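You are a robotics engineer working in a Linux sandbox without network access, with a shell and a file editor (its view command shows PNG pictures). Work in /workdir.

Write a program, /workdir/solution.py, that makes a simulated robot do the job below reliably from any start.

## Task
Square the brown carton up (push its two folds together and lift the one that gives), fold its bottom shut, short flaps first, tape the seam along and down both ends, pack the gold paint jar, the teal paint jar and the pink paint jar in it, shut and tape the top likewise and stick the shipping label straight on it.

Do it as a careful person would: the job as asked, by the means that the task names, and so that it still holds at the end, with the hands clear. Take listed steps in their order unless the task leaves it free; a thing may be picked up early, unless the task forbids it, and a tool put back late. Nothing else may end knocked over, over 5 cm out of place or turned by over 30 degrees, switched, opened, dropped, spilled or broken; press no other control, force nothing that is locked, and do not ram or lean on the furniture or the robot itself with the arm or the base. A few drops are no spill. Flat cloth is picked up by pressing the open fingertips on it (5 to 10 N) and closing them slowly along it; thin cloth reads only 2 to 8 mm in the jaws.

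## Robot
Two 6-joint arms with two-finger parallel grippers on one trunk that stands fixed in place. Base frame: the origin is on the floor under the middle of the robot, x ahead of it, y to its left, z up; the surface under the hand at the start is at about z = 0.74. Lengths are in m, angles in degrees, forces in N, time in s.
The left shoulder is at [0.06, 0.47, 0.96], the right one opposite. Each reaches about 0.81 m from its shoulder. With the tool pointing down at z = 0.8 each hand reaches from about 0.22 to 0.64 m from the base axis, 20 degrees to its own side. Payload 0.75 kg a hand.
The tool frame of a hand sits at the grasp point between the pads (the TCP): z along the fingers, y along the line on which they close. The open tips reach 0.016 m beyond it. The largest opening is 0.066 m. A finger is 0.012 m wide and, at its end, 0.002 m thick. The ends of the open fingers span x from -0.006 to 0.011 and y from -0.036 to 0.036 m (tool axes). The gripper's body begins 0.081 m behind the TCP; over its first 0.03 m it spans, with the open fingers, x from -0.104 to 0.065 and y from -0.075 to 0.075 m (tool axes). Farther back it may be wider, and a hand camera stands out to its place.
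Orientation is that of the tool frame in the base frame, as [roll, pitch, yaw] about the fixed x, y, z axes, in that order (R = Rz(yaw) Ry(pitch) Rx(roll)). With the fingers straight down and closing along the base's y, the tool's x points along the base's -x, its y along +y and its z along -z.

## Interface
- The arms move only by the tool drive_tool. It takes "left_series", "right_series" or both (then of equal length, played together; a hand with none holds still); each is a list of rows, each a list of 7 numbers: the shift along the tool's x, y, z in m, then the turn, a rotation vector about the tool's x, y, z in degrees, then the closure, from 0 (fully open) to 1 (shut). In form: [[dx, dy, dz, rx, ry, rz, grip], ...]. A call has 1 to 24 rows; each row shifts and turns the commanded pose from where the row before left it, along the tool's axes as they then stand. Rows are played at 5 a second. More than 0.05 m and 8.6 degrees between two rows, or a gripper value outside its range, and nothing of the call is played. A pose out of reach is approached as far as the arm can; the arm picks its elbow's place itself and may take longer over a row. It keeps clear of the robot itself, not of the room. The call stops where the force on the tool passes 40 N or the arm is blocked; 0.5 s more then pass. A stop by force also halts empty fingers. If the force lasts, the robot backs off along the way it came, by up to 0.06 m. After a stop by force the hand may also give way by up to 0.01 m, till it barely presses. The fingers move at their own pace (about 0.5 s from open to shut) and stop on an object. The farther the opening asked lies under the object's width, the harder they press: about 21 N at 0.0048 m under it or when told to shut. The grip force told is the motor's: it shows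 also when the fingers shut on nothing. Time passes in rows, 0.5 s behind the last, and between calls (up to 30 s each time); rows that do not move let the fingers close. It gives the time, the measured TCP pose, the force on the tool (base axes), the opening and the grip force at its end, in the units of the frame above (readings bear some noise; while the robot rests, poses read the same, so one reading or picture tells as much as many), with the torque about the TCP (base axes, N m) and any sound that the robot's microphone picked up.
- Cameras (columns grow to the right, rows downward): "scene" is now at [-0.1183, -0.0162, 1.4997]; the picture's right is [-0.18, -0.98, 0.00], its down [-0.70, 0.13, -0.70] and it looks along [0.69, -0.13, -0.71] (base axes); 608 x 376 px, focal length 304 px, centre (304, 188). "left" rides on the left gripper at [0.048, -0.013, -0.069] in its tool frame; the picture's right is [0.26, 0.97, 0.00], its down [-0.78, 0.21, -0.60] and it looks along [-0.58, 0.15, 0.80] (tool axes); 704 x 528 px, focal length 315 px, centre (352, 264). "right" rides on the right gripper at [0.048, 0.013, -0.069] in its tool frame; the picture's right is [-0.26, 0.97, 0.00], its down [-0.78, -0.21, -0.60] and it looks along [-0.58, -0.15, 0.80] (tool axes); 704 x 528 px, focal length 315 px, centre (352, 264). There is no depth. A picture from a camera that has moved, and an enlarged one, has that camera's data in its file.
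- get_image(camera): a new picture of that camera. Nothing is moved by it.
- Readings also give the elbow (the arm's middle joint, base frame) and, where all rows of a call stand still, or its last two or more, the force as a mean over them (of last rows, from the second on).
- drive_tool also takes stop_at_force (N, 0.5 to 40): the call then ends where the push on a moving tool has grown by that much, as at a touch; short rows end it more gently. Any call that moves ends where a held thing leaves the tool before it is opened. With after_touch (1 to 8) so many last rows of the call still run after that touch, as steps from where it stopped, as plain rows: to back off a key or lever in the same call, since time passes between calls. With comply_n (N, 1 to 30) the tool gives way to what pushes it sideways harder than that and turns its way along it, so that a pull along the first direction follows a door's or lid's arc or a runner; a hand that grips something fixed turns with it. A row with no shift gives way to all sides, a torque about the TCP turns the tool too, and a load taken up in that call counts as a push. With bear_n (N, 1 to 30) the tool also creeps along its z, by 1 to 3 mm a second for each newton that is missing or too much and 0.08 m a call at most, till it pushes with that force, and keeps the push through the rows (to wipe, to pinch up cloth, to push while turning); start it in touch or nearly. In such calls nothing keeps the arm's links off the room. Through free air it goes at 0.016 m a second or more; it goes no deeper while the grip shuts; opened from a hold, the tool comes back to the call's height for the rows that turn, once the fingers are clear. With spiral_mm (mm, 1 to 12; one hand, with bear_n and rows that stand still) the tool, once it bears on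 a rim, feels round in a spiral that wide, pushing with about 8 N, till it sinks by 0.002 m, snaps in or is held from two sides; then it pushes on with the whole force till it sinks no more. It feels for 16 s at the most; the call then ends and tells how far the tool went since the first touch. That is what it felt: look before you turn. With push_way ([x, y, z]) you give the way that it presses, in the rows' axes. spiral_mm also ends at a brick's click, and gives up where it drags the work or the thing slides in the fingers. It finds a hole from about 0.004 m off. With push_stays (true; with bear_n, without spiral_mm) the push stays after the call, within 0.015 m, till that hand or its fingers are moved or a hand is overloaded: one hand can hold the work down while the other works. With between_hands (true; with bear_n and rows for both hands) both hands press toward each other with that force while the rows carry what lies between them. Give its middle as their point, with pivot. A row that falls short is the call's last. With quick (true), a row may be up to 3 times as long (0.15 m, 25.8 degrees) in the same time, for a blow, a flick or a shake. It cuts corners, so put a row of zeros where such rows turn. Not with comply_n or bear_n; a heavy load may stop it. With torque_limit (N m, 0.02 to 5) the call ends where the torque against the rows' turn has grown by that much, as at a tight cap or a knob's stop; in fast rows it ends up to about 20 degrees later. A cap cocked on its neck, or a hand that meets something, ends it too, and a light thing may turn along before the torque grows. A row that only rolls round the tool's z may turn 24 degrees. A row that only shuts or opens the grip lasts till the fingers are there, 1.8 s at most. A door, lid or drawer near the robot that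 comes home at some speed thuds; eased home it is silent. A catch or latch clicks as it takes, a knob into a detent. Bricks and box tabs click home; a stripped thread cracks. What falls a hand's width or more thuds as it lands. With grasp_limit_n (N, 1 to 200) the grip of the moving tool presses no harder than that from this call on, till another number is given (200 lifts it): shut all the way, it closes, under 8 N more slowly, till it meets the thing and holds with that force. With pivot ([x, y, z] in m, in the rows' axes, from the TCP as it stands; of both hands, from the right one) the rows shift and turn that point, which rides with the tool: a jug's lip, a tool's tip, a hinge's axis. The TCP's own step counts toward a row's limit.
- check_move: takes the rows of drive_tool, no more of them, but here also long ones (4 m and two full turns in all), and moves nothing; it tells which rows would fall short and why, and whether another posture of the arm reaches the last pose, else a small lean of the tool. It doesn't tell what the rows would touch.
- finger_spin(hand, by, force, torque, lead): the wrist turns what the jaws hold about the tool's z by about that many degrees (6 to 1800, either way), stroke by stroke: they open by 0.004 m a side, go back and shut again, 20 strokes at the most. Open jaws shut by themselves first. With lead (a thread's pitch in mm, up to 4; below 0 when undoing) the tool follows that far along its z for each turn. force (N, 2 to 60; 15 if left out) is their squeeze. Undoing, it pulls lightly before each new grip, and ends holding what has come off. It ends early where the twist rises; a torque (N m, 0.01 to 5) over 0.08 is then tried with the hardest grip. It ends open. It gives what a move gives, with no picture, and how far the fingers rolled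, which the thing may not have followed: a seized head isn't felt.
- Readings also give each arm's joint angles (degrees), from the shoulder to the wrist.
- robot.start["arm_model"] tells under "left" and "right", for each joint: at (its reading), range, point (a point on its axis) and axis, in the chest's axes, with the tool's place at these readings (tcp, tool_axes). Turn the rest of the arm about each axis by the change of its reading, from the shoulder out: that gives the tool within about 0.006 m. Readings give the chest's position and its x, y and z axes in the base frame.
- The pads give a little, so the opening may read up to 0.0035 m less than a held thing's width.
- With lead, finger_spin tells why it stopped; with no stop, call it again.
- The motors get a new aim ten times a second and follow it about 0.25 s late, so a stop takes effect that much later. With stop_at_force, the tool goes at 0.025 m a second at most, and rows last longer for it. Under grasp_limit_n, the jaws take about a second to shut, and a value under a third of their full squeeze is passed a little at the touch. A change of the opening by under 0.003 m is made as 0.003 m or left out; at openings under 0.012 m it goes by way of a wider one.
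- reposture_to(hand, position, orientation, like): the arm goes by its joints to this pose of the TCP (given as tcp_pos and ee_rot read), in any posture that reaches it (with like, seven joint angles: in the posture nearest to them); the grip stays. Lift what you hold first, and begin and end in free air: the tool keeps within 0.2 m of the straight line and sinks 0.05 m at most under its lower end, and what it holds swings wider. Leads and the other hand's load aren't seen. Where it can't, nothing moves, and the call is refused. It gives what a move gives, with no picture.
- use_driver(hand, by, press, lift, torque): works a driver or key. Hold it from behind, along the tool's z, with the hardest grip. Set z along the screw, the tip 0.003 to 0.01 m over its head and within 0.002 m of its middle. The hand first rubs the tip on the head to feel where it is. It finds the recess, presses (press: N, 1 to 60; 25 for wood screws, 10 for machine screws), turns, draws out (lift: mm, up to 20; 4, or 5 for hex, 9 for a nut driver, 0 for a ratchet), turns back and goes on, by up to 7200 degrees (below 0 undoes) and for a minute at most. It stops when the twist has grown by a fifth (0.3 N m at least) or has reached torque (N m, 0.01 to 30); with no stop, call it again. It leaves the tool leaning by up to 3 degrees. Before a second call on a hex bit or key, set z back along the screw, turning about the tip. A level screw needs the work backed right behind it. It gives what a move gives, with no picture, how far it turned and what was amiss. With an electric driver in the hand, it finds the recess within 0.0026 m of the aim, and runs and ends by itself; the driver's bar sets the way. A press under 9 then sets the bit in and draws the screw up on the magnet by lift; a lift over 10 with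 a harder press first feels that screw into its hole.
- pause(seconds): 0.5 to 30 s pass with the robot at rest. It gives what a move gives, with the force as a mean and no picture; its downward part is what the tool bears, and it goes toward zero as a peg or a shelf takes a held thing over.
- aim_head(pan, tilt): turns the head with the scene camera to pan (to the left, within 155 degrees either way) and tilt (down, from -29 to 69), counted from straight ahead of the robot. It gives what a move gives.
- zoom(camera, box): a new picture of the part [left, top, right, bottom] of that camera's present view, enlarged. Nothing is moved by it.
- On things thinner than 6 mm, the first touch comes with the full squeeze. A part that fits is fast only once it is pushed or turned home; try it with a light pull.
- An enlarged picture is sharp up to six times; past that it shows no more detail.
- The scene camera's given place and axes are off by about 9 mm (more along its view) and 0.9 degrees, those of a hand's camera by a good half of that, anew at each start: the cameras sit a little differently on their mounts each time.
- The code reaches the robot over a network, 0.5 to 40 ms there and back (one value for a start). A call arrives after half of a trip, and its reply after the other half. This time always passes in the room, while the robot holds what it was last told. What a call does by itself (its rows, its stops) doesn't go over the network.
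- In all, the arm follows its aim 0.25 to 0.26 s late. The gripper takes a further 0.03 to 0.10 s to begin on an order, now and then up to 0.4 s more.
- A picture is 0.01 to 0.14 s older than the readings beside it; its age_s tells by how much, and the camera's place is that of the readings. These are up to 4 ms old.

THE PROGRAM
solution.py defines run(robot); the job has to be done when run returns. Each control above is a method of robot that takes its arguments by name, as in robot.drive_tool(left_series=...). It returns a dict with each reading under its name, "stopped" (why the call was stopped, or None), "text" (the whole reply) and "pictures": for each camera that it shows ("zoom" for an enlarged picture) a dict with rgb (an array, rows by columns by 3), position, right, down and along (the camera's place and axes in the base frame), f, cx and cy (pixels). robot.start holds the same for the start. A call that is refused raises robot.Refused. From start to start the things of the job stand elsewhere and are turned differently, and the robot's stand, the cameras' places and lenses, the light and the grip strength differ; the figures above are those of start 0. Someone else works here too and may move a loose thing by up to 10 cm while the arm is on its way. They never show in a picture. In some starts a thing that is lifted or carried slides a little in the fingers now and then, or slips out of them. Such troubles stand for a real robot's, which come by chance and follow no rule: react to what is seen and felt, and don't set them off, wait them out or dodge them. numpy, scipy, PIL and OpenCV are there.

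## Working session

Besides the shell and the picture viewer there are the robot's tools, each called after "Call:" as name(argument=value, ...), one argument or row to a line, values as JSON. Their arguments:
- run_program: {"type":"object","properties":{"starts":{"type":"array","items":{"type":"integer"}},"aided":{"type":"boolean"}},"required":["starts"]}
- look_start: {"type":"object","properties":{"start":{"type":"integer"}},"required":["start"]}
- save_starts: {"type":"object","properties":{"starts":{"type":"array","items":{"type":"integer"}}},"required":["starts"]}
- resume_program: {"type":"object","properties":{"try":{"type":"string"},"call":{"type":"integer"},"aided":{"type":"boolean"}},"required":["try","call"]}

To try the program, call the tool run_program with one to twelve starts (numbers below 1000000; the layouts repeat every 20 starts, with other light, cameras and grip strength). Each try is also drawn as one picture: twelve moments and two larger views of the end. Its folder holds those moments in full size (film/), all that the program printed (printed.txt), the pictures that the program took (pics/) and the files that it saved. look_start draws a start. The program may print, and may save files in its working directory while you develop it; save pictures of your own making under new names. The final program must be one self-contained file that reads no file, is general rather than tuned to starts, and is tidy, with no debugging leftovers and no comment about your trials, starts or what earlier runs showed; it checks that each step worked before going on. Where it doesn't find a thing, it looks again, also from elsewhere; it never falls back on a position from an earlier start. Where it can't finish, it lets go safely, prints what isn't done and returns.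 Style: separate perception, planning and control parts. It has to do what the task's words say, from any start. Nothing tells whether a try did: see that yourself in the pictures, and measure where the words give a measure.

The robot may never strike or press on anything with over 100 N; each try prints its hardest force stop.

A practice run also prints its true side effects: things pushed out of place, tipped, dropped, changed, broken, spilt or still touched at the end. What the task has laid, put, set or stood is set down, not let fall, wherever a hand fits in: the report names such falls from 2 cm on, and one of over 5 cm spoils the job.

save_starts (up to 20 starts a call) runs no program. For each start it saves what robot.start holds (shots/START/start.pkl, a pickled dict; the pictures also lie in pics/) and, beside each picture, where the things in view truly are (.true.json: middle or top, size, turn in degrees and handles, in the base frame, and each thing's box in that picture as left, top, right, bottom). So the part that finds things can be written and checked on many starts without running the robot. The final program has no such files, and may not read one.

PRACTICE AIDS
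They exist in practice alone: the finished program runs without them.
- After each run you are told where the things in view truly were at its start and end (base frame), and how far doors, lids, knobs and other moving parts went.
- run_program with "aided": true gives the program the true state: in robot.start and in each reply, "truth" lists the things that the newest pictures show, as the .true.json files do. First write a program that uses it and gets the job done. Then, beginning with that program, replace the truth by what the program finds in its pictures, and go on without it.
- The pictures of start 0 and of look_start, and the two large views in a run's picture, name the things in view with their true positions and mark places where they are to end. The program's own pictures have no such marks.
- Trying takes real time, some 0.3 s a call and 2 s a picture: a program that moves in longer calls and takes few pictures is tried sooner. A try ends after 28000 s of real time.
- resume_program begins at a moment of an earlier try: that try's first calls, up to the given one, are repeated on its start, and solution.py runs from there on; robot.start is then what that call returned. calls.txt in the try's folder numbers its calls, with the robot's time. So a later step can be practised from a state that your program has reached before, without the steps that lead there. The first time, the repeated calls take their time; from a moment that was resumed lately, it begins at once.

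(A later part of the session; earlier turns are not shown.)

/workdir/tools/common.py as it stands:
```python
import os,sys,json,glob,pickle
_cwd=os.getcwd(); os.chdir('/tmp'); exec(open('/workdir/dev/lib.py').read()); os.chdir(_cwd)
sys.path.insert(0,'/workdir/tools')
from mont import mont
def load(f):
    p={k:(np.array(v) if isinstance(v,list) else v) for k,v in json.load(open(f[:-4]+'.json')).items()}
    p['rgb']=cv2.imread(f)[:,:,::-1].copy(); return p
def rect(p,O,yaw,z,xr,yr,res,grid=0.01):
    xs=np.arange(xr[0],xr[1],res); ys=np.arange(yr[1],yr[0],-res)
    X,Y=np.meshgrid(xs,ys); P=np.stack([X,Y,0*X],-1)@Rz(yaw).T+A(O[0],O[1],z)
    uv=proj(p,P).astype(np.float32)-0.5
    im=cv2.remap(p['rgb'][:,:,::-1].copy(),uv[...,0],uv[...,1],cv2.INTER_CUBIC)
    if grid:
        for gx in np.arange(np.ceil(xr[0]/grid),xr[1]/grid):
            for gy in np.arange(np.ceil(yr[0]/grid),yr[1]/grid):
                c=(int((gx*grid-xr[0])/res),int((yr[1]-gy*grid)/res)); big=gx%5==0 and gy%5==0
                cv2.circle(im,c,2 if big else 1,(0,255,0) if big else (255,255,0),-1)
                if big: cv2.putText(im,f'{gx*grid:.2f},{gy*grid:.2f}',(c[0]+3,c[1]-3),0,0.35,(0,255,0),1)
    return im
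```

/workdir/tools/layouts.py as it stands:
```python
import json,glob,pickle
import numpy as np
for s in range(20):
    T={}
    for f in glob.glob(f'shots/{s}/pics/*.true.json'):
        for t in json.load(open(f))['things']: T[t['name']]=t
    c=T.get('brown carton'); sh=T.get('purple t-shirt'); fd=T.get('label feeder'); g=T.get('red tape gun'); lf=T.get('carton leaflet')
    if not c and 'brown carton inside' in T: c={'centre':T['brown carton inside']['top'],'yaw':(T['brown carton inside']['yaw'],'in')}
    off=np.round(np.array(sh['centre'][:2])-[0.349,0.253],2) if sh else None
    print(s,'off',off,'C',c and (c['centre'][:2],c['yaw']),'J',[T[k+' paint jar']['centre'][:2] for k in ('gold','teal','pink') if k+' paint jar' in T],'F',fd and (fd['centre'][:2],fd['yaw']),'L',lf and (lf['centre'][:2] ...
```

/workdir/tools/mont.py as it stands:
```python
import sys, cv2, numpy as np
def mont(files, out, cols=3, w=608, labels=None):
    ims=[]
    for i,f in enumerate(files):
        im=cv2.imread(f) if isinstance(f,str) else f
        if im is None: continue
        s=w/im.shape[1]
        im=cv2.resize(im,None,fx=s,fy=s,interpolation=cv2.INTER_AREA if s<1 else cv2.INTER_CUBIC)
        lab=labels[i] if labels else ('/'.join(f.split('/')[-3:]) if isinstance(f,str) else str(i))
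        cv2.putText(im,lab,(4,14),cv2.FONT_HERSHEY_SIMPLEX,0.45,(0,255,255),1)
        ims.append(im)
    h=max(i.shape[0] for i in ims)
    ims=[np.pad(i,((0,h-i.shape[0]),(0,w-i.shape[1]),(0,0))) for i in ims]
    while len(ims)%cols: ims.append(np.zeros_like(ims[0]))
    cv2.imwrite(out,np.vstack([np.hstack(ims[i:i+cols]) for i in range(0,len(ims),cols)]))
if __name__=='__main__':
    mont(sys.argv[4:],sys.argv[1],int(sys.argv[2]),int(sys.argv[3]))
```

```bash
cd /workdir && ls && ls runs | tail -30 && cat src/a_geom.py
```

```text
__pycache__
dev
pics
runs
shots
solution.py
src
start0
tools
v
002_start0
003_start17
004_start11
005_start14
006_start14
007_start14
008_start14
009_start14
010_start14
011_start14
012_start13
013_start13
014_start13
015_start13
016_start10
016_start3
017_start14
018_start11
018_start13
019_start14
020_start14
021_start14
022_start14
import cv2
import numpy as np
from scipy import ndimage, optimize
from scipy.spatial.transform import Rotation

# =====================================================================================================
# Geometry
# =====================================================================================================

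UP = np.array([0.0, 0.0, 1.0])


def vec(*parts):
    return np.array(parts, float)


def sin(degrees):
    return np.sin(np.radians(degrees))


def cos(degrees):
    return np.cos(np.radians(degrees))


def atan(y, x):
    return np.degrees(np.arctan2(y, x))


def norm(v):
    return float(np.linalg.norm(v))


def unit(v):
    return np.asarray(v, float) / norm(v)


def wrap(degrees, period=360):
    return (degrees + period / 2) % period - period / 2


def turn(rotation_vector):
    """Rotation matrix of a rotation vector in degrees."""
    return Rotation.from_rotvec(np.radians(rotation_vector)).as_matrix()


def turn_of(matrix):
    return np.degrees(Rotation.from_matrix(matrix).as_rotvec())


def rx(degrees):
    return turn((degrees, 0, 0))


def ry(degrees):
    return turn((0, degrees, 0))


def rz(degrees):
    return turn((0, 0, degrees))


def axes(z, y=None, x=None):
    """Axes with the given z, and with y or x as near to the given one as that allows."""
    z = unit(z)
    if y is None:
        y = np.cross(z, x)
    x = unit(np.cross(y, z))
    return np.column_stack([x, np.cross(z, x), z])


class Pose:
    """A place and axes; also a frame in which points and other poses are given."""

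    def __init__(self, p, R=np.eye(3)):
        self.p, self.R = np.array(p, float), np.array(R, float)

    def __matmul__(self, other):
        if isinstance(other, Pose):
            return Pose(self @ other.p, self.R @ other.R)
        return self.p + np.asarray(other, float) @ self.R.T

    def inverse(self):
        return Pose(-self.R.T @ self.p, self.R.T)

    def shifted(self, *shift):
        return Pose(self.p + np.ravel(shift), self.R)

    def toward(self, other, share):
        return Pose(self.p + share * (other.p - self.p), self.R @ turn(share * turn_of(self.R.T @ other.R)))

    @property
    def yaw(self):
        return atan(self.R[1, 0], self.R[0, 0])


# ----- the arms ---------------------------------------------------------------------------------------

HANDS = ("left", "right")
SIDE = {"left": 1, "right": -1}
UPPER_ARM, FOREARM, HAND, ELBOW_OFFSET = 0.3059, 0.3, 0.1997, 11.31
JOINT_RANGE = np.array([[-175, 175], [-104, 70], [2, 178], [-175, 175], [-105, 126], [-175, 175]], float)


def shoulder(hand):
    return vec(0.06, 0.47 * SIDE[hand], 0.96)


def tool_at(hand, joints):
    """Forward kinematics."""
    swing, lift, elbow, twist, bend, roll = joints
    s = -SIDE[hand]
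    forearm = rz(s * swing) @ ry(lift + elbow - 90)
    wrist = shoulder(hand) + rz(s * swing) @ ry(lift + ELBOW_OFFSET) @ UP * UPPER_ARM + forearm[:, 0] * FOREARM
    R = forearm @ rx(s * twist) @ ry(bend) @ rx(s * roll) @ ry(90)
    return Pose(wrist + R[:, 2] * HAND, R)


def joints_for(hand, pose):
    """Inverse kinematics with the elbow up; None where the pose is out of reach."""
    s = -SIDE[hand]
    wrist = pose.p - pose.R[:, 2] * HAND - shoulder(hand)
    swing, out, reach = atan(wrist[1], wrist[0]), norm(wrist[:2]), norm(wrist)
    if not 0.05 < reach < UPPER_ARM + FOREARM - 1e-4:
        return None
    inner = np.degrees(np.arccos((UPPER_ARM ** 2 + reach ** 2 - FOREARM ** 2) / (2 * UPPER_ARM * reach)))
    lean = atan(out, wrist[2]) - inner
    pitch = atan(UPPER_ARM * cos(lean) - wrist[2], out - UPPER_ARM * sin(lean))
    M = (rz(swing) @ ry(pitch)).T @ pose.R @ ry(-90)
    bend = np.degrees(np.arccos(np.clip(M[0, 0], -1, 1)))
    lift = lean - ELBOW_OFFSET
    return vec(s * swing, lift, pitch + 90 - lift, s * atan(M[1, 0], -M[2, 0]), bend, s * atan(M[0, 1], M[0, 2]))


def joint_room(hand, pose):
    """Degrees to the nearest joint limit at that pose; negative where it can't be taken."""
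    joints = joints_for(hand, pose)
    return -99.0 if joints is None else float(np.minimum(joints - JOINT_RANGE[:, 0], JOINT_RANGE[:, 1] - joints).min())
```

```bash
cd /workdir && cat src/b_control.py src/z_dev.py dev/common.py dev/x.py tools/b.sh tools/show.sh
```

```text
# =====================================================================================================
# Control
# =====================================================================================================

OPEN, SHUT = 0.0, 1.0
FULL_OPENING = 0.066
FINGERTIP = vec(0.002, 0, 0.016)
EASING = (0.015, 0.006, 0.002)


class Trouble(Exception):
    """A step did not work."""


def closure(opening):
    return 1 - opening / FULL_OPENING


def tip_at(point, R):
    """The tool's pose that puts the middle of the fingertips at the point."""
    return Pose(np.asarray(point) - R @ FINGERTIP, R)


class Arm:
    """Turns wanted poses into rows. Each joint is led by its friction and its sag, so that it gets there."""

    def __init__(self, name, pose, grip):
        self.name, self.grip, self.trim = name, grip, np.zeros(6)
        self.restart(pose)

    def restart(self, pose):
        self.want = self.sent = pose
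        self.joints, self.way = joints_for(self.name, pose), np.zeros(6)

    def row_to(self, pose, grip):
        joints, aim = joints_for(self.name, pose), pose
        if joints is not None and joints[2] > 20:
            if self.joints is not None:
                self.way = np.clip(self.way + wrap(joints - self.joints) / 0.15, -1, 1)
            out = norm((pose @ (0, 0, -0.1) - shoulder(self.name))[:2])
            friction = vec(0.14, 0.12 + 2.1 * out, 0.46, 0.18, 0.25, 0.2)
            sag = vec(0, 3.35 * out - 0.27, 0.42, 0, 0, 0)
            aim = tool_at(self.name, joints + self.way * friction - sag - self.trim)
        step = self.sent.inverse() @ aim
        shift, rotation = step.p, turn_of(step.R)
        share = min(1, 0.049 / max(norm(shift), 1e-9), 8.5 / max(norm(rotation), 1e-9))
        self.sent = self.sent @ Pose(share * shift, turn(share * rotation))
        self.want, self.joints, self.grip = pose, joints, grip
        return [float(x) for x in (*(share * shift), *(share * rotation), grip)]

    def learn_trim(self, measured):
        joints = joints_for(self.name, measured)
        if joints is not None and self.joints is not None:
            self.trim = np.clip(self.trim + 0.8 * wrap(joints - self.joints), -2.5, 2.5)
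            self.joints = joints


class Control:
    """Moves the hands through poses in the base frame."""

    def __init__(self, robot):
        self.robot, self.reading = robot, robot.start
        self.arms = {hand: Arm(hand, self.pose(hand), OPEN) for hand in HANDS}

    def call(self, name, **arguments):
        reply = getattr(self.robot, name)(**arguments)
        if "left_tcp_pos" in reply:
            self.reading = reply
        return reply

    def pose(self, hand):
        R = Rotation.from_euler("xyz", self.reading[hand + "_ee_rot"], degrees=True).as_matrix()
        return Pose(self.reading[hand + "_tcp_pos"], R)

    def want(self, hand):
        return self.arms[hand].want

    def opening(self, hand):
        return self.reading[hand + "_width"]

    def move(self, step=0.03, swing=6.0, **arguments):
        """left, right: a pose, a closure or a list of these; both lists are played together, entry by entry.

        Other arguments go to drive_tool. Tells whether the move ran to its end.
        """
        paths = {hand: arguments.pop(hand) for hand in HANDS if hand in arguments}
        paths = {hand: path if isinstance(path, list) else [path] for hand, path in paths.items()}
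        now = {hand: (self.want(hand), self.arms[hand].grip) for hand in paths}
        rows, last = [], max(map(len, paths.values())) - 1
        for index in range(last + 1):
            goal, count, size = {}, 1, 0
            for hand, path in paths.items():
                entry, (pose, grip) = path[min(index, len(path) - 1)], now[hand]
                goal[hand] = (entry, grip) if isinstance(entry, Pose) else (pose, entry)
                way = pose.inverse() @ goal[hand][0]
                count = max(count, int(np.ceil(max(norm(way.p) / step, norm(turn_of(way.R)) / swing) - 1e-6)))
                size = max(size, norm(way.p) + 0.003 * norm(turn_of(way.R)))
            shares = [(k + 1) / count for k in range(count)]
            if index == last:
                shares[-1:] = [1 - left / size for left in EASING if left < 0.7 * size / count] + [1]
            rows += [{hand: (now[hand][0].toward(pose, share), grip) for hand, (pose, grip) in goal.items()}
                     for share in shares]
            now = goal
        for first in range(0, len(rows), 24):
            series = {hand + "_series": [self.arms[hand].row_to(*row[hand]) for row in rows[first:first + 24]]
                      for hand in paths}
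            if self.call("drive_tool", **series, **arguments)["stopped"]:
                for hand in paths:
                    self.arms[hand].restart(self.pose(hand))
                return False
        return True

    def settle(self, *hands, tolerance=0.003, rounds=2):
        """In free air: takes out what is left between the wanted and the read pose."""
        for _ in range(rounds):
            off = [hand for hand in hands if norm(self.pose(hand).p - self.want(hand).p) > tolerance]
            if not off:
                return
            for hand in off:
                self.arms[hand].learn_trim(self.pose(hand))
            self.move(**{hand: self.want(hand) for hand in off})

    def reposture(self, hand, pose):
        orientation = Rotation.from_matrix(pose.R).as_euler("xyz", degrees=True)
        like = np.insert(joints_for(hand, pose), 2, 0)
        self.call("reposture_to", hand=hand, position=pose.p.tolist(), orientation=orientation.tolist(),
                  like=like.tolist())
        self.arms[hand].restart(pose)



# ---------------- development harness (not part of the final program) ----------------
import pickle, os, json, time, traceback
np.set_printoptions(precision=4, suppress=True, linewidth=200)
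_LOG = open('log.txt', 'w')
def log(*a): print(*a, file=_LOG, flush=True)
class Spy:
    """wraps robot: counts calls, keeps truth, logs"""
    def __init__(s, robot):
        s._r = robot; s.start = robot.start; s.Refused = robot.Refused; s.n = 0; s.T = {}; s.fresh = {}; s.c = None; s.upd(robot.start); s.tag = ''
    def upd(s, r):
        if r.get('truth'):
            s.fresh = {t['name']: t for t in r['truth']}; s.T.update(s.fresh)
    def __getattr__(s, name):
        def f(**kw):
            r = getattr(s._r, name)(**kw); s.n += 1; s.upd(r)
            if name in ('drive_tool', 'reposture_to') and s.c is not None:
                for h in HANDS:
                    if h + '_series' in kw:
                        p = np.array(r[h + '_tcp_pos']); w = s.c.want(h); R = Rotation.from_euler('xyz', r[h + '_ee_rot'], degrees=True).as_matrix()
                        log(f"#{s.n} t={r['time_s']} {h[0]} p={np.round(p,3)} e={np.round((p-w.p)*1000).astype(int)} r={np.round(turn_of(R@w.R.T)).astype(int)} F={np.round(r[h+'_ft_force']).astype(int)} w={r[h+'_width']} g={r[h+'_gripper_force']:.0f} room={joint_room(h,w):.0f}")
                extra = [l for l in r['text'].split('\n') if not l.startswith(('stop', 'time_s', 'left', 'right', 'chest', 'head pan'))]
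                if r['stopped'] or extra: log('   !!', r['stopped'], extra)
            return r
        return f
    def carton(s, tag=''):
        o = []
        for n, t in s.fresh.items():
            if n == 'brown carton': o.append(f"C{t['centre']} yaw{t['yaw']} tilt{t['tilt']}")
            elif n == 'brown carton inside': o.append(f"in{t['top']}")
            elif n.startswith('brown carton') and 'now' in t: o.append(''.join(w[0] for w in n.split()[2:]) + f"={t['now']:.0f}")
            elif n.startswith('brown carton') or 'tape' in n and 'gun' not in n: o.append(str(t))
        log('   TRUTH', tag, ' '.join(o))
def project(p, X):
    d = np.asarray(X, float) - p['position']; z = d @ p['along']
    return np.stack([p['cx'] + p['f'] * (d @ p['right']) / z, p['cy'] + p['f'] * (d @ p['down']) / z], -1)
class Dev:
    def __init__(s, robot, state=None):
        s.spy = Spy(robot); s.c = Control(s.spy); s.spy.c = s.c; s.view = robot.start['pictures'].get('scene'); s.v = {}
        if state:
            d = pickle.load(open(state, 'rb')); s.spy.n = d['n']; s.view = d['view']; s.v = d['v']; s.spy.T = {**d['T'], **s.spy.T}
            for h in HANDS:
                a = s.c.arms[h]
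                for k, v in d['arms'][h].items(): setattr(a, k, Pose(*v) if k in ('want', 'sent') else v)
    def save(s, name):
        arms = {h: {k: ((v.p, v.R) if isinstance(v, Pose) else v) for k, v in vars(a).items()} for h, a in s.c.arms.items()}
        view = {k: v for k, v in s.view.items() if k != 'rgb'}
        pickle.dump(dict(n=s.spy.n, view=view, v=s.v, arms=arms, T=s.spy.T), open(f'st_{name}.pkl', 'wb')); log(f'=== saved {name} at call {s.spy.n}')
    def aim(s, pan, tilt):
        s.c.call('aim_head', pan=pan, tilt=tilt); s.view = s.pic('scene')
    def pic(s, cam): return s.c.call('get_image', camera=cam)['pictures'][cam]
    def zoom(s, X, half):
        p = s.view; u, v = project(p, X); w = half * p['f'] / ((np.asarray(X) - p['position']) @ p['along']); H, W = 376, 608; hh = w * H / W
        u = np.clip(u, w, W - w); v = np.clip(v, hh, H - hh)
        return s.c.call('zoom', camera='scene', box=[int(u - w), int(v - hh), int(u + w), int(v + hh)])['pictures']['zoom']
TABLE=0.74
DOWN=axes((0,0,-1),y=(0,1,0))
def flat_frame(d):
    t=d.spy.T['brown carton']; return Pose((*t['centre'][:2],TABLE),rz(t['yaw']+90))
def lean(side,tilt): return axes((0,-side*sin(tilt),-cos(tilt)),x=(-1,0,0))
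def feel_table(c,poses):
    z={}
    for dz in (.004,0,-.004,-.008,-.012,-.016,-.02):
        W={h:P.shifted(0,0,dz) for h,P in poses.items() if h not in z}
        if not W: break
        c.move(**W,step=.005)
        for h in W:
            if c.pose(h).p[2]-c.want(h).p[2]>.0032: z[h]=c.pose(h).p[2]-poses[h].p[2]
    return z
def attempt(d,RL,RR,zr_up,tag,gl=SHUT,gr=SHUT,lift=.02,speed=.006):
    c=d.c; F=flat_frame(d); log('-----',tag)
    L=lambda y,z:F@tip_at((-.01,y,z),RL); R=lambda y,z:F@tip_at((-.01,y,z),RR)
    c.reposture('left',L(.128,.05)); c.reposture('right',R(-.278,.05))
    c.move(left=[gl,L(.128,.04),L(.128,.015)],right=[gr,R(-.278,.04),R(-.278,.015)])
    z=feel_table(c,{'left':L(.128,0),'right':R(-.278,0)}); zl,zr=z['left'],z['right']
    c.move(left=L(.11,zl-.002),right=R(-.278,zr+zr_up),step=.005)
    c.move(right=[R(-.255,zr+zr_up),R(-.252,zr+zr_up+lift)],step=.005); d.spy.carton(f'RES {tag} F={c.reading["right_ft_force"]} {c.reading["left_ft_force"]}')
    if speed: 
        c.move(right=R(-.21,zr+zr_up+lift+.004),step=speed); d.spy.carton(f'RES {tag} F={c.reading["right_ft_force"]} {c.reading["left_ft_force"]}')
    else:
        for y in np.arange(-.244,-.2,.004):
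            ok=c.move(right=R(y,zr+zr_up+lift),step=.005); d.spy.carton(f'RES {tag} F={c.reading["right_ft_force"]} {c.reading["left_ft_force"]}')
            if not ok or d.spy.T['brown carton left wall']['now']>2.5: break
    d.zoom(F@(0,-.26,0),.04); d.zoom(F@(0,.11,0),.04)
    c.move(right=[R(-.26,zr+zr_up+.003),R(-.282,zr+zr_up),R(-.282,.04)],step=.006);c.move(left=[L(.13,zl),L(.13,.04)],step=.01); d.spy.carton('RES released')
    return d.spy.T['brown carton left wall']['now']>2.5
def run(robot):
    d=Dev(robot); c=d.c
    c.reposture('left',Pose((.33,.25,1.02),DOWN)); c.reposture('right',Pose((.33,-.33,1.02),DOWN))
    d.aim(-5,50)
    c.move(left=tip_at((.37,0,.86),lean(1,20)),right=tip_at((.37,-.39,.86),lean(-1,20)))
    attempt(d,lean(1,19),lean(-1,19),.001,'19/19',speed=0) or attempt(d,lean(1,19),lean(-1,19),.001,'19/19 fast',speed=.01) or attempt(d,lean(1,14),lean(-1,25),.001,'14/25',speed=0)
#!/bin/bash
cd /workdir; cat src/a_geom.py src/b_control.py src/z_dev.py dev/common.py ${1:-dev/x.py} > solution.py; python3 -m py_compile solution.py
#!/bin/bash
# show.sh [cols] [width] [grep]
cd /workdir; date; d=$(tools/last.sh); cat $d/log.txt | grep -E "${3:-.}" | cut -c1-220; python3 tools/mont.py v/a.png ${1:-3} ${2:-600} $(ls $d/pics/*.png | grep -v '000_\|scene')
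```

View /workdir/start0/pics/000_scene.png

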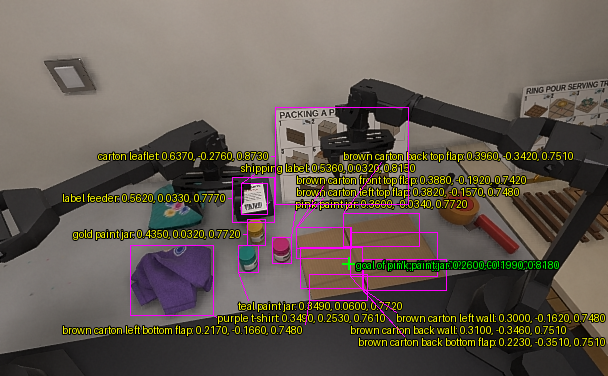

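```bash
cd /workdir && cat shots/14/pics/000_scene.true.json 2>/dev/null | python3 -c "
import json,sys
d=json.load(sys.stdin)
for t in (d if isinstance(d,list) else d.get('things',d)): print(t)
"; ls shots/14 shots/14/pics; python3 tools/layouts.py; cat tools/common.py tools/last.sh; ls runs/022_start14 v
```

```text
{'name': 'brown carton', 'centre': [0.378, -0.125, 0.742], 'size': [0.22, 0.096, 0.004], 'yaw': -90.0, 'tilt': 0, 'foot_top_z': [0.74, 0.743]}
{'name': 'gold paint jar', 'centre': [0.285, 0.065, 0.772], 'size': [0.048, 0.048, 0.064], 'yaw': -83.0, 'tilt': 0, 'foot_top_z': [0.74, 0.804], 'box': [297, 227, 311, 247]}
{'name': 'brown carton inside', 'top': [0.336, -0.125, 0.818], 'size': [0.208, 0.138], 'yaw': -90.0}
{'name': 'teal paint jar', 'centre': [0.323, 0.197, 0.772], 'size': [0.048, 0.048, 0.064], 'yaw': 6.0, 'tilt': 0, 'foot_top_z': [0.74, 0.804], 'box': [261, 213, 276, 234]}
{'name': 'pink paint jar', 'centre': [0.405, 0.152, 0.772], 'size': [0.048, 0.048, 0.064], 'yaw': 20.0, 'tilt': 0, 'foot_top_z': [0.74, 0.804], 'box': [279, 197, 292, 216]}
{'name': 'shipping label', 'centre': [0.52, 0.13, 0.815], 'size': [0.076, 0.114, 0.0], 'yaw': -90.0, 'tilt': 0, 'foot_top_z': [0.814, 0.816], 'box': [283, 167, 307, 190]}
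{'name': 'brown carton left bottom flap', 'centre': [0.296, -0.09, 0.748], 'handles': [[0.266, -0.114, 0.749]], 'moves': 'turns', 'axis': [0.0, -1.0, 0.03], 'pivot': [0.334, -0.09, 0.748], 'now': 0.0, 'shut_open': [90.0, 0.0], 'box': [327, 231, 369, 256]}
{'name': 'brown carton front bottom flap', 'centre': [0.292, -0.125, 0.742], 'handles': [[0.262, -0.089, 0.742]], 'moves': 'turns', 'axis': [0.0, 1.0, 0.0], 'pivot': [0.33, -0.125, 0.742], 'now': 0.0, 'shut_open': [90.0, 0.0], 'box': [326, 238, 390, 260]}
{'name': 'brown carton left wall', 'centre': [0.378, -0.09, 0.748], 'moves': 'turns', 'axis': [-1.0, 0.0, 0.0], 'pivot': [0.378, -0.165, 0.749], 'now': 2.0, 'shut_open': [90.0, 0.0], 'box': [327, 211, 369, 236]}
{'name': 'brown carton back bottom flap', 'centre': [0.292, -0.275, 0.751], 'handles': [[0.262, -0.311, 0.751]], 'moves': 'turns', 'axis': [0.0, -1.0, 0.0], 'pivot': [0.33, -0.275, 0.751], 'now': 0.0, 'shut_open': [90.0, 0.0], 'box': [370, 237, 438, 265]}
{'name': 'brown carton back wall', 'centre': [0.378, -0.275, 0.751], 'moves': 'turns', 'axis': [-1.0, 0.0, 0.0], 'pivot': [0.378, -0.385, 0.749], 'now': 178.0, 'shut_open': [90.0, 0.0], 'box': [368, 214, 434, 244]}
{'name': 'label feeder', 'centre': [0.546, 0.13, 0.777], 'size': [0.12, 0.118, 0.075], 'yaw': -90.0, 'tilt': 0, 'foot_top_z': [0.74, 0.815], 'box': [280, 163, 312, 195]}
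{'name': 'purple t-shirt', 'centre': [0.349, 0.353, 0.761], 'corners': [[0.276, 0.434, 0.749], [0.246, 0.299, 0.75], [0.41, 0.265, 0.755], [0.397, 0.461, 0.755]], 'top_z': 0.798, 'own_corners': [[0.306, 0.345, 0.745], [0.292, 0.372, 0.742], [0.335, 0.308, 0.741], [0.292, 0.426, 0.741]], 'lies_open': 0.27, 'neck': [0.388, 0.342, 0.746], 'box': [200, 197, 257, 242]}
{'name': 'brown carton left top flap', 'centre': [0.46, -0.09, 0.748], 'handles': [[0.49, -0.09, 0.748]], 'moves': 'turns', 'axis': [0.0, 1.0, -0.03], 'pivot': [0.422, -0.09, 0.748], 'now': 0.0, 'shut_open': [90.0, 0.0], 'box': [330, 196, 367, 215]}
{'name': 'brown carton front top flap', 'centre': [0.464, -0.125, 0.742], 'handles': [[0.494, -0.125, 0.742]], 'moves': 'turns', 'axis': [0.0, -1.0, 0.0], 'pivot': [0.426, -0.125, 0.742], 'now': 0.0, 'shut_open': [90.0, 0.0]}
{'name': 'brown carton back top flap', 'centre': [0.464, -0.275, 0.751], 'handles': [[0.494, -0.275, 0.751]], 'moves': 'turns', 'axis': [0.0, 1.0, 0.0], 'pivot': [0.426, -0.275, 0.751], 'now': 0.0, 'shut_open': [90.0, 0.0], 'box': [368, 199, 427, 220]}
shots/14:
pics
start.pkl

shots/14/pics:
000_left.json
000_left.png
000_left.true.json
000_right.json
000_right.png
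000_right.true.json
000_scene.json
000_scene.png
000_scene.true.json
0 off [0. 0.] C ([0.302, -0.197], -87.0) J [[0.435, 0.032], [0.349, 0.06], [0.36, -0.034]] F ([0.562, 0.033], -88.0) L ([0.637, -0.276], -94.0)
1 off [0.05 0.05] C ([0.41, -0.223], -99.0) J [[0.353, 0.092], [0.503, 0.153], [0.468, -0.009]] F None L ([0.697, -0.25], -90.0)
2 off [0.   0.05] C ([0.378, -0.175], -90.0) J [[0.423, 0.154], [0.307, 0.054], [0.405, -0.013]] F ([0.546, 0.08], -90.0) L None
3 off [0.  0.2] C ([0.384, -0.034], -114.0) J [[0.442, 0.161], [0.394, 0.262], [0.309, 0.227]] F ([0.582, 0.242], -104.0) L None
4 off [0.  0.1] C ([0.287, -0.15], (-77.0, 'in')) J [[0.354, 0.198], [0.25, 0.099], [0.356, 0.043]] F ([0.499, 0.157], -84.0) L ([0.632, -0.168], -93.0)
5 off [0.05 0.05] C ([0.434, -0.163], -94.0) J [[0.418, 0.122], [0.329, 0.074], [0.45, 0.039]] F None L ([0.673, -0.232], -92.0)
6 off [0.05 0.05] C ([0.368, -0.191], -72.0) J [[0.335, -0.01], [0.349, 0.176], [0.419, 0.08]] F ([0.574, 0.092], -92.0) L None
7 off [0. 0.] C ([0.383, -0.164], -100.0) J [[0.291, 0.005], [0.441, 0.114], [0.451, 0.014]] F None L ([0.633, -0.294], -89.0)
8 off [0.05 0.2 ] C ([0.424, -0.06], -99.0) J [[0.356, 0.224], [0.45, 0.155], [0.459, 0.326]] F ([0.611, 0.22], -54.0) L None
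9 off [0.  0.1] C ([0.398, -0.108], -103.0) J [[0.366, 0.097], [0.286, 0.204], [0.41, 0.192]] F ([0.573, 0.11], -63.0) L None
10 off [0.1 0.2] C ([0.402, 0.021], -88.0) J [[0.402, 0.213], [0.441, 0.288], [0.544, 0.166]] F ([0.627, 0.279], -87.0) L None
11 off [0.1  0.15] C ([0.478, -0.075], -90.0) J [[0.506, 0.213], [0.361, 0.187], [0.463, 0.09]] F ([0.646, 0.18], -90.0) L None
12 off [0.   0.15] C ([0.265, -0.036], (-69.0, 'in')) J [[0.311, 0.158], [0.426, 0.141], [0.306, 0.26]] F ([0.601, 0.167], -72.0) L ([0.647, -0.15], -90.0)
13 off [0.1 0.1] C ([0.478, -0.125], -90.0) J [[0.353, 0.177], [0.439, 0.2], [0.432, 0.059]] F ([0.646, 0.13], -90.0) L None
14 off [0.  0.1] C ([0.378, -0.125], -90.0) J [[0.285, 0.065], [0.323, 0.197], [0.405, 0.152]] F ([0.546, 0.13], -90.0) L None
15 off [0.05 0.  ] C ([0.376, -0.257], -94.0) J [[0.358, -0.052], [0.417, 0.106], [0.443, -0.057]] F None L ([0.678, -0.278], -89.0)
16 off [0.05 0.05] C ([0.423, -0.154], -86.0) J [[0.369, 0.004], [0.344, 0.15], [0.433, 0.094]] F None L None
17 off None C ([0.423, -0.124], -101.0) J [[0.38, 0.093], [0.482, 0.119], [0.42, 0.202]] F None L ([0.674, -0.144], -89.0)
18 off [0.1  0.15] C ([0.394, -0.104], (-100.0, 'in')) J [[0.547, 0.131], [0.367, 0.12], [0.457, 0.157]] F None L ([0.735, -0.148], -90.0)
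19 off None C ([0.411, -0.256], -92.0) J [[0.484, 0.01], [0.323, 0.04], [0.318, -0.069]] F None L ([0.668, -0.263], -90.0)
import os,sys,json,glob,pickle
_cwd=os.getcwd(); os.chdir('/tmp'); exec(open('/workdir/dev/lib.py').read()); os.chdir(_cwd)
sys.path.insert(0,'/workdir/tools')
from mont import mont
def load(f):
    p={k:(np.array(v) if isinstance(v,list) else v) for k,v in json.load(open(f[:-4]+'.json')).items()}
    p['rgb']=cv2.imread(f)[:,:,::-1].copy(); return p
def rect(p,O,yaw,z,xr,yr,res,grid=0.01):
    xs=np.arange(xr[0],xr[1],res); ys=np.arange(yr[1],yr[0],-res)
    X,Y=np.meshgrid(xs,ys); P=np.stack([X,Y,0*X],-1)@Rz(yaw).T+A(O[0],O[1],z)
    uv=proj(p,P).astype(np.float32)-0.5
    im=cv2.remap(p['rgb'][:,:,::-1].copy(),uv[...,0],uv[...,1],cv2.INTER_CUBIC)
    if grid:
        for gx in np.arange(np.ceil(xr[0]/grid),xr[1]/grid):
            for gy in np.arange(np.ceil(yr[0]/grid),yr[1]/grid):
                c=(int((gx*grid-xr[0])/res),int((yr[1]-gy*grid)/res)); big=gx%5==0 and gy%5==0
                cv2.circle(im,c,2 if big else 1,(0,255,0) if big else (255,255,0),-1)
                if big: cv2.putText(im,f'{gx*grid:.2f},{gy*grid:.2f}',(c[0]+3,c[1]-3),0,0.35,(0,255,0),1)
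    return im
#!/bin/bash
ls -d /workdir/runs/* | sort | tail -${1:-1}
runs/022_start14:
calls.txt
film
film.png
log.txt
pics
printed.txt
solution.py

v:
a.png
b.png
```

```bash
cd /workdir && cat runs/022_start14/log.txt | cut -c1-200 | head -80; cat runs/022_start14/printed.txt | head
```

```text
#5 t=6.7 l p=[0.372 0.005 0.874] e=[ 0  0 -1] r=[0 0 0] F=[-8 10  0] w=0.0659 g=0 room=34
#5 t=6.7 r p=[ 0.373 -0.396  0.875] e=[1 0 0] r=[0 0 0] F=[2 0 4] w=0.0659 g=0 room=52
----- 19/19
#8 t=10.3 l p=[0.37  0.008 0.77 ] e=[0 0 0] r=[0 0 0] F=[ 2 -3  4] w=0.0 g=24 room=25
#8 t=10.3 r p=[ 0.372 -0.408  0.77 ] e=[2 0 0] r=[0 0 0] F=[3 0 4] w=0.0 g=24 room=48
#9 t=11.6 l p=[0.369 0.009 0.758] e=[-1  1 -1] r=[0 0 0] F=[-2  3  4] w=0.0 g=24 room=23
#9 t=11.6 r p=[ 0.37  -0.408  0.759] e=[0 0 0] r=[0 0 0] F=[-1 -1  5] w=0.0 g=24 room=47
#10 t=12.5 l p=[0.37  0.009 0.754] e=[ 0  1 -1] r=[0 0 0] F=[-2  4  3] w=0.0 g=24 room=23
#10 t=12.5 r p=[ 0.37  -0.408  0.755] e=[-1  0  0] r=[0 0 0] F=[-4 -1  6] w=0.0 g=24 room=47
#11 t=13.5 l p=[0.37  0.01  0.749] e=[ 0  2 -2] r=[0 0 0] F=[-4  6  4] w=0.0 g=24 room=22
#11 t=13.5 r p=[ 0.37  -0.409  0.754] e=[0 0 3] r=[0 0 1] F=[-9 -5 18] w=0.0 g=24 room=46
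#12 t=14.4 l p=[0.37  0.009 0.748] e=[0 1 1] r=[0 0 0] F=[-8 12 13] w=0.0 g=24 room=22
#13 t=15.3 l p=[0.371 0.008 0.748] e=[1 0 5] r=[0 0 0] F=[-11  16  13] w=0.0 g=23 room=21
#14 t=16.8 l p=[ 0.374 -0.007  0.748] e=[4 2 2] r=[0 0 0] F=[-8 15  7] w=0.0 g=24 room=19
#14 t=16.8 r p=[ 0.37  -0.409  0.755] e=[ 0  0 -1] r=[0 0 0] F=[ 4  0 -6] w=0.0 g=24 room=47
#15 t=19.5 r p=[ 0.372 -0.391  0.773] e=[ 2 -9 -3] r=[-1  0  0] F=[  1 -12  -7] w=0.0 g=24 room=48
   TRUTH RES 19/19 F=[0.9, -12.5, -7.2] [-7.2, 14.9, 8.2] C[0.379, -0.124, 0.747] yaw-90.0 tilt3 in[0.337, -0.12, 0.824] lw=2 lbf=0 ltf=0 bw=178 bbf=0 fbf=0 ftf=0 btf=0
#16 t=20.6 r p=[ 0.375 -0.389  0.774] e=[  5 -14  -2] r=[-1 -1  0] F=[ -3 -20  -1] w=0.0 g=24 room=49
   TRUTH RES 19/19 F=[-2.7, -20.2, -0.9] [-4.7, 17.3, 13.2] C[0.382, -0.121, 0.747] yaw-90.0 tilt3 in[0.339, -0.118, 0.824] lw=2 lbf=0 ltf=0 bw=178 bbf=0 fbf=0 ftf=0 btf=0
#17 t=21.6 r p=[ 0.376 -0.387  0.774] e=[  6 -17  -1] r=[-1 -1  0] F=[ -2 -22   1] w=0.0 g=24 room=49
   TRUTH RES 19/19 F=[-2.5, -22.1, 0.6] [-4.4, 18.7, 13.9] C[0.383, -0.12, 0.747] yaw-90.0 tilt3 in[0.341, -0.116, 0.824] lw=2 lbf=0 ltf=0 bw=178 bbf=0 fbf=0 ftf=0 btf=0
#18 t=22.5 r p=[ 0.377 -0.385  0.775] e=[  7 -19  -1] r=[-1 -1 -1] F=[ -4 -26   3] w=0.0 g=24 room=49
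   TRUTH RES 19/19 F=[-4.0, -25.7, 2.6] [-3.2, 19.9, 15.4] C[0.385, -0.118, 0.747] yaw-90.0 tilt3 in[0.343, -0.114, 0.824] lw=2 lbf=0 ltf=0 bw=178 bbf=0 fbf=0 ftf=-0 btf=0
#19 t=23.4 r p=[ 0.378 -0.383  0.774] e=[  8 -20  -1] r=[-1 -1 -1] F=[ -4 -28   6] w=0.0 g=24 room=49
   TRUTH RES 19/19 F=[-3.8, -27.5, 5.6] [-3.1, 20.8, 15.3] C[0.387, -0.117, 0.742] yaw-90.0 tilt0 in[0.344, -0.116, 0.819] lw=9 lbf=0 ltf=-0 bw=171 bbf=0 fbf=0 ftf=-0 btf=-0
#22 t=27.5 r p=[ 0.37  -0.414  0.793] e=[ 0 -1 -2] r=[0 0 0] F=[-1  0 -8] w=0.0 g=24 room=48
#23 t=30.1 l p=[0.37  0.012 0.795] e=[0 2 0] r=[0 0 0] F=[ 0  0 -5] w=0.0 g=24 room=28
   TRUTH RES released C[0.379, -0.126, 0.742] yaw-90.0 tilt0 in[0.337, -0.126, 0.818] lw=2 lbf=0 bw=178 ltf=-0 bbf=0 fbf=0 btf=-0 ftf=0
----- 19/19 fast
#26 t=33.3 l p=[0.37  0.009 0.768] e=[-1  2 -3] r=[0 0 0] F=[-2  4  4] w=0.0 g=24 room=24
#26 t=33.3 r p=[ 0.372 -0.41   0.769] e=[ 1 -1 -1] r=[0 0 0] F=[ 1 -2  4] w=0.0 g=24 room=48
#27 t=34.6 l p=[0.369 0.01  0.756] e=[-2  3 -3] r=[0 0 0] F=[-6  8  4] w=0.0 g=24 room=23
#27 t=34.6 r p=[ 0.371 -0.41   0.758] e=[ 0 -1 -1] r=[0 0 0] F=[-2 -1  5] w=0.0 g=25 room=47
#28 t=35.5 l p=[0.369 0.01  0.752] e=[-2  3 -3] r=[0 0 0] F=[-4  7  5] w=0.0 g=23 room=23
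#28 t=35.5 r p=[ 0.37  -0.41   0.755] e=[-1  0  0] r=[0 1 0] F=[-7 -2  9] w=0.0 g=24 room=46
#29 t=36.4 l p=[0.37  0.01  0.749] e=[-1  3 -2] r=[0 1 0] F=[-7 10  4] w=0.0 g=24 room=22
#29 t=36.4 r p=[ 0.37  -0.41   0.754] e=[-1  0  3] r=[0 0 0] F=[-11  -7  23] w=0.0 g=24 room=46
#30 t=37.4 l p=[0.371 0.008 0.748] e=[0 1 1] r=[0 0 0] F=[-9 13 11] w=0.0 g=24 room=22
#30 t=37.4 r p=[ 0.371 -0.41   0.754] e=[ 0 -1  7] r=[0 0 1] F=[-16  -8  34] w=0.0 g=24 room=45
#31 t=38.3 l p=[0.372 0.007 0.748] e=[1 0 5] r=[0 0 0] F=[-10  13  12] w=0.0 g=24 room=21
#32 t=39.8 l p=[ 0.375 -0.009  0.748] e=[4 2 2] r=[0 0 0] F=[-8 15  7] w=0.0 g=24 room=19
#32 t=39.8 r p=[ 0.37  -0.41   0.755] e=[-1 -1  0] r=[0 0 0] F=[-1 -2 -3] w=0.0 g=24 room=46
#33 t=42.5 r p=[ 0.372 -0.393  0.773] e=[  1 -10  -2] r=[-1  0  0] F=[  1 -13  -7] w=0.0 g=24 room=49
   TRUTH RES 19/19 fast F=[0.8, -12.6, -6.6] [-6.4, 14.9, 9.0] C[0.381, -0.125, 0.747] yaw-90.0 tilt3 in[0.338, -0.122, 0.824] lw=2 lbf=0 bw=178 ltf=-0 bbf=0 fbf=0 ftf=0 btf=-0
#34 t=44.4 r p=[ 0.382 -0.381  0.776] e=[ 11 -40  -3] r=[-2 -1 -3] F=[ 3 -1 -1] w=0.0 g=24 room=50
   !! stopped in row 6 (right hand): the force on the tool passed its limit at 40 N (the readings are from after the stop); the commanded pose is now the measured one []
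   TRUTH RES 19/19 fast F=[3.3, -1.3, -1.3] [-5.0, 7.6, 2.2] C[0.392, -0.114, 0.744] yaw-90.0 tilt1 in[0.35, -0.112, 0.821] lw=6 lbf=-0 ltf=-0 bw=174 bbf=-0 fbf=0 ftf=0 btf=-0
#37 t=48.1 r p=[ 0.373 -0.413  0.798] e=[2 1 2] r=[0 0 0] F=[-1  1 -8] w=0.0 g=0 room=49
#38 t=50.6 l p=[0.388 0.023 0.803] e=[17 14  8] r=[ 1 -1  0] F=[-2  2 -6] w=0.0 g=24 room=27
   TRUTH RES released C[0.393, -0.114, 0.742] yaw-90.0 tilt0 in[0.351, -0.114, 0.818] lw=2 lbf=-0 ltf=-0 bw=178 bbf=0 fbf=0 ftf=0 btf=0
----- 14/25
#41 t=54.0 l p=[0.385 0.019 0.77 ] e=[ 0  1 -1] r=[0 0 0] F=[ 2 -3  3] w=0.0 g=24 room=23
#41 t=54.0 r p=[ 0.384 -0.399  0.769] e=[-1  0  0] r=[0 0 0] F=[-2  1  4] w=0.0 g=0 room=46
#42 t=55.4 l p=[0.384 0.019 0.758] e=[-1  1 -2] r=[0 0 0] F=[-1  1  4] w=0.0 g=24 room=21
#42 t=55.4 r p=[ 0.384 -0.399  0.759] e=[-1  0  1] r=[0 0 0] F=[-6  0  8] w=0.0 g=0 room=44
#43 t=56.3 l p=[0.385 0.019 0.753] e=[ 0  1 -2] r=[0 0 0] F=[ 2 -1  2] w=0.0 g=24 room=21
#43 t=56.3 r p=[ 0.387 -0.399  0.759] e=[2 0 5] r=[ 0  0 -1] F=[-12   1  18] w=0.0 g=0 room=44
#44 t=57.2 l p=[0.385 0.02  0.75 ] e=[ 0  2 -2] r=[0 0 0] F=[-4  5  4] w=0.0 g=24 room=20
#45 t=58.1 l p=[0.385 0.02  0.75 ] e=[0 2 2] r=[0 0 0] F=[-12  16  10] w=0.0 g=23 room=20
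#46 t=59.0 l p=[0.386 0.019 0.75 ] e=[1 1 6] r=[0 0 0] F=[-9 13 15] w=0.0 g=24 room=20
#47 t=60.6 l p=[0.389 0.002 0.75 ] e=[4 2 2] r=[0 0 0] F=[-8 12  4] w=0.0 g=24 room=17
#47 t=60.6 r p=[ 0.387 -0.399  0.76 ] e=[2 0 0] r=[0 0 0] F=[ 4  1 -6] w=0.0 g=0 room=45
#48 t=63.3 r p=[ 0.386 -0.384  0.777] e=[  2 -11  -3] r=[-1  0 -1] F=[  6 -11  -7] w=0.0 g=0 room=48
   TRUTH RES 14/25 F=[6.1, -11.1, -7.4] [-9.5, 17.3, 7.3] C[0.392, -0.114, 0.747] yaw-90.0 tilt3 in[0.35, -0.11, 0.824] lw=2 lbf=0 ltf=-0 bw=178 fbf=0 bbf=0 ftf=0 btf=0
#49 t=64.4 r p=[ 0.388 -0.382  0.776] e=[  3 -18  -4] r=[-1  0 -1] F=[  0 -22  -4] w=0.0 g=0 room=48
   TRUTH RES 14/25 F=[0.2, -21.8, -3.8] [-9.1, 17.5, 10.4] C[0.393, -0.113, 0.747] yaw-90.0 tilt3 in[0.351, -0.11, 0.823] lw=2 lbf=0 ltf=-0 bw=178 fbf=0 bbf=0 ftf=0 btf=0
#50 t=65.3 r p=[ 0.388 -0.38   0.776] e=[  3 -20  -4] r=[-2 -1 -1] F=[ -2 -24  -3] w=0.0 g=0 room=48
   TRUTH RES 14/25 F=[-2.0, -24.3, -2.9] [-8.1, 18.1, 10.9] C[0.393, -0.112, 0.746] yaw-90.0 tilt2 in[0.351, -0.109, 0.823] lw=3 lbf=0 ltf=-0 bw=177 fbf=0 bbf=0 ftf=0 btf=0
#53 t=69.1 r p=[ 0.382 -0.403  0.791] e=[-3  0 -3] r=[0 1 0] F=[-2  1 -8] w=0.0 g=0 room=51
#54 t=71.6 l p=[0.387 0.02  0.797] e=[2 0 1] r=[0 0 0] F=[-1  0 -6] w=0.0 g=24 room=26
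   TRUTH RES released C[0.39, -0.134, 0.752] yaw-91.0 tilt5 in[0.349, -0.127, 0.83] bw=178 lw=2 bbf=0 lbf=0 btf=-0 ltf=-0 fbf=0 ftf=1
```

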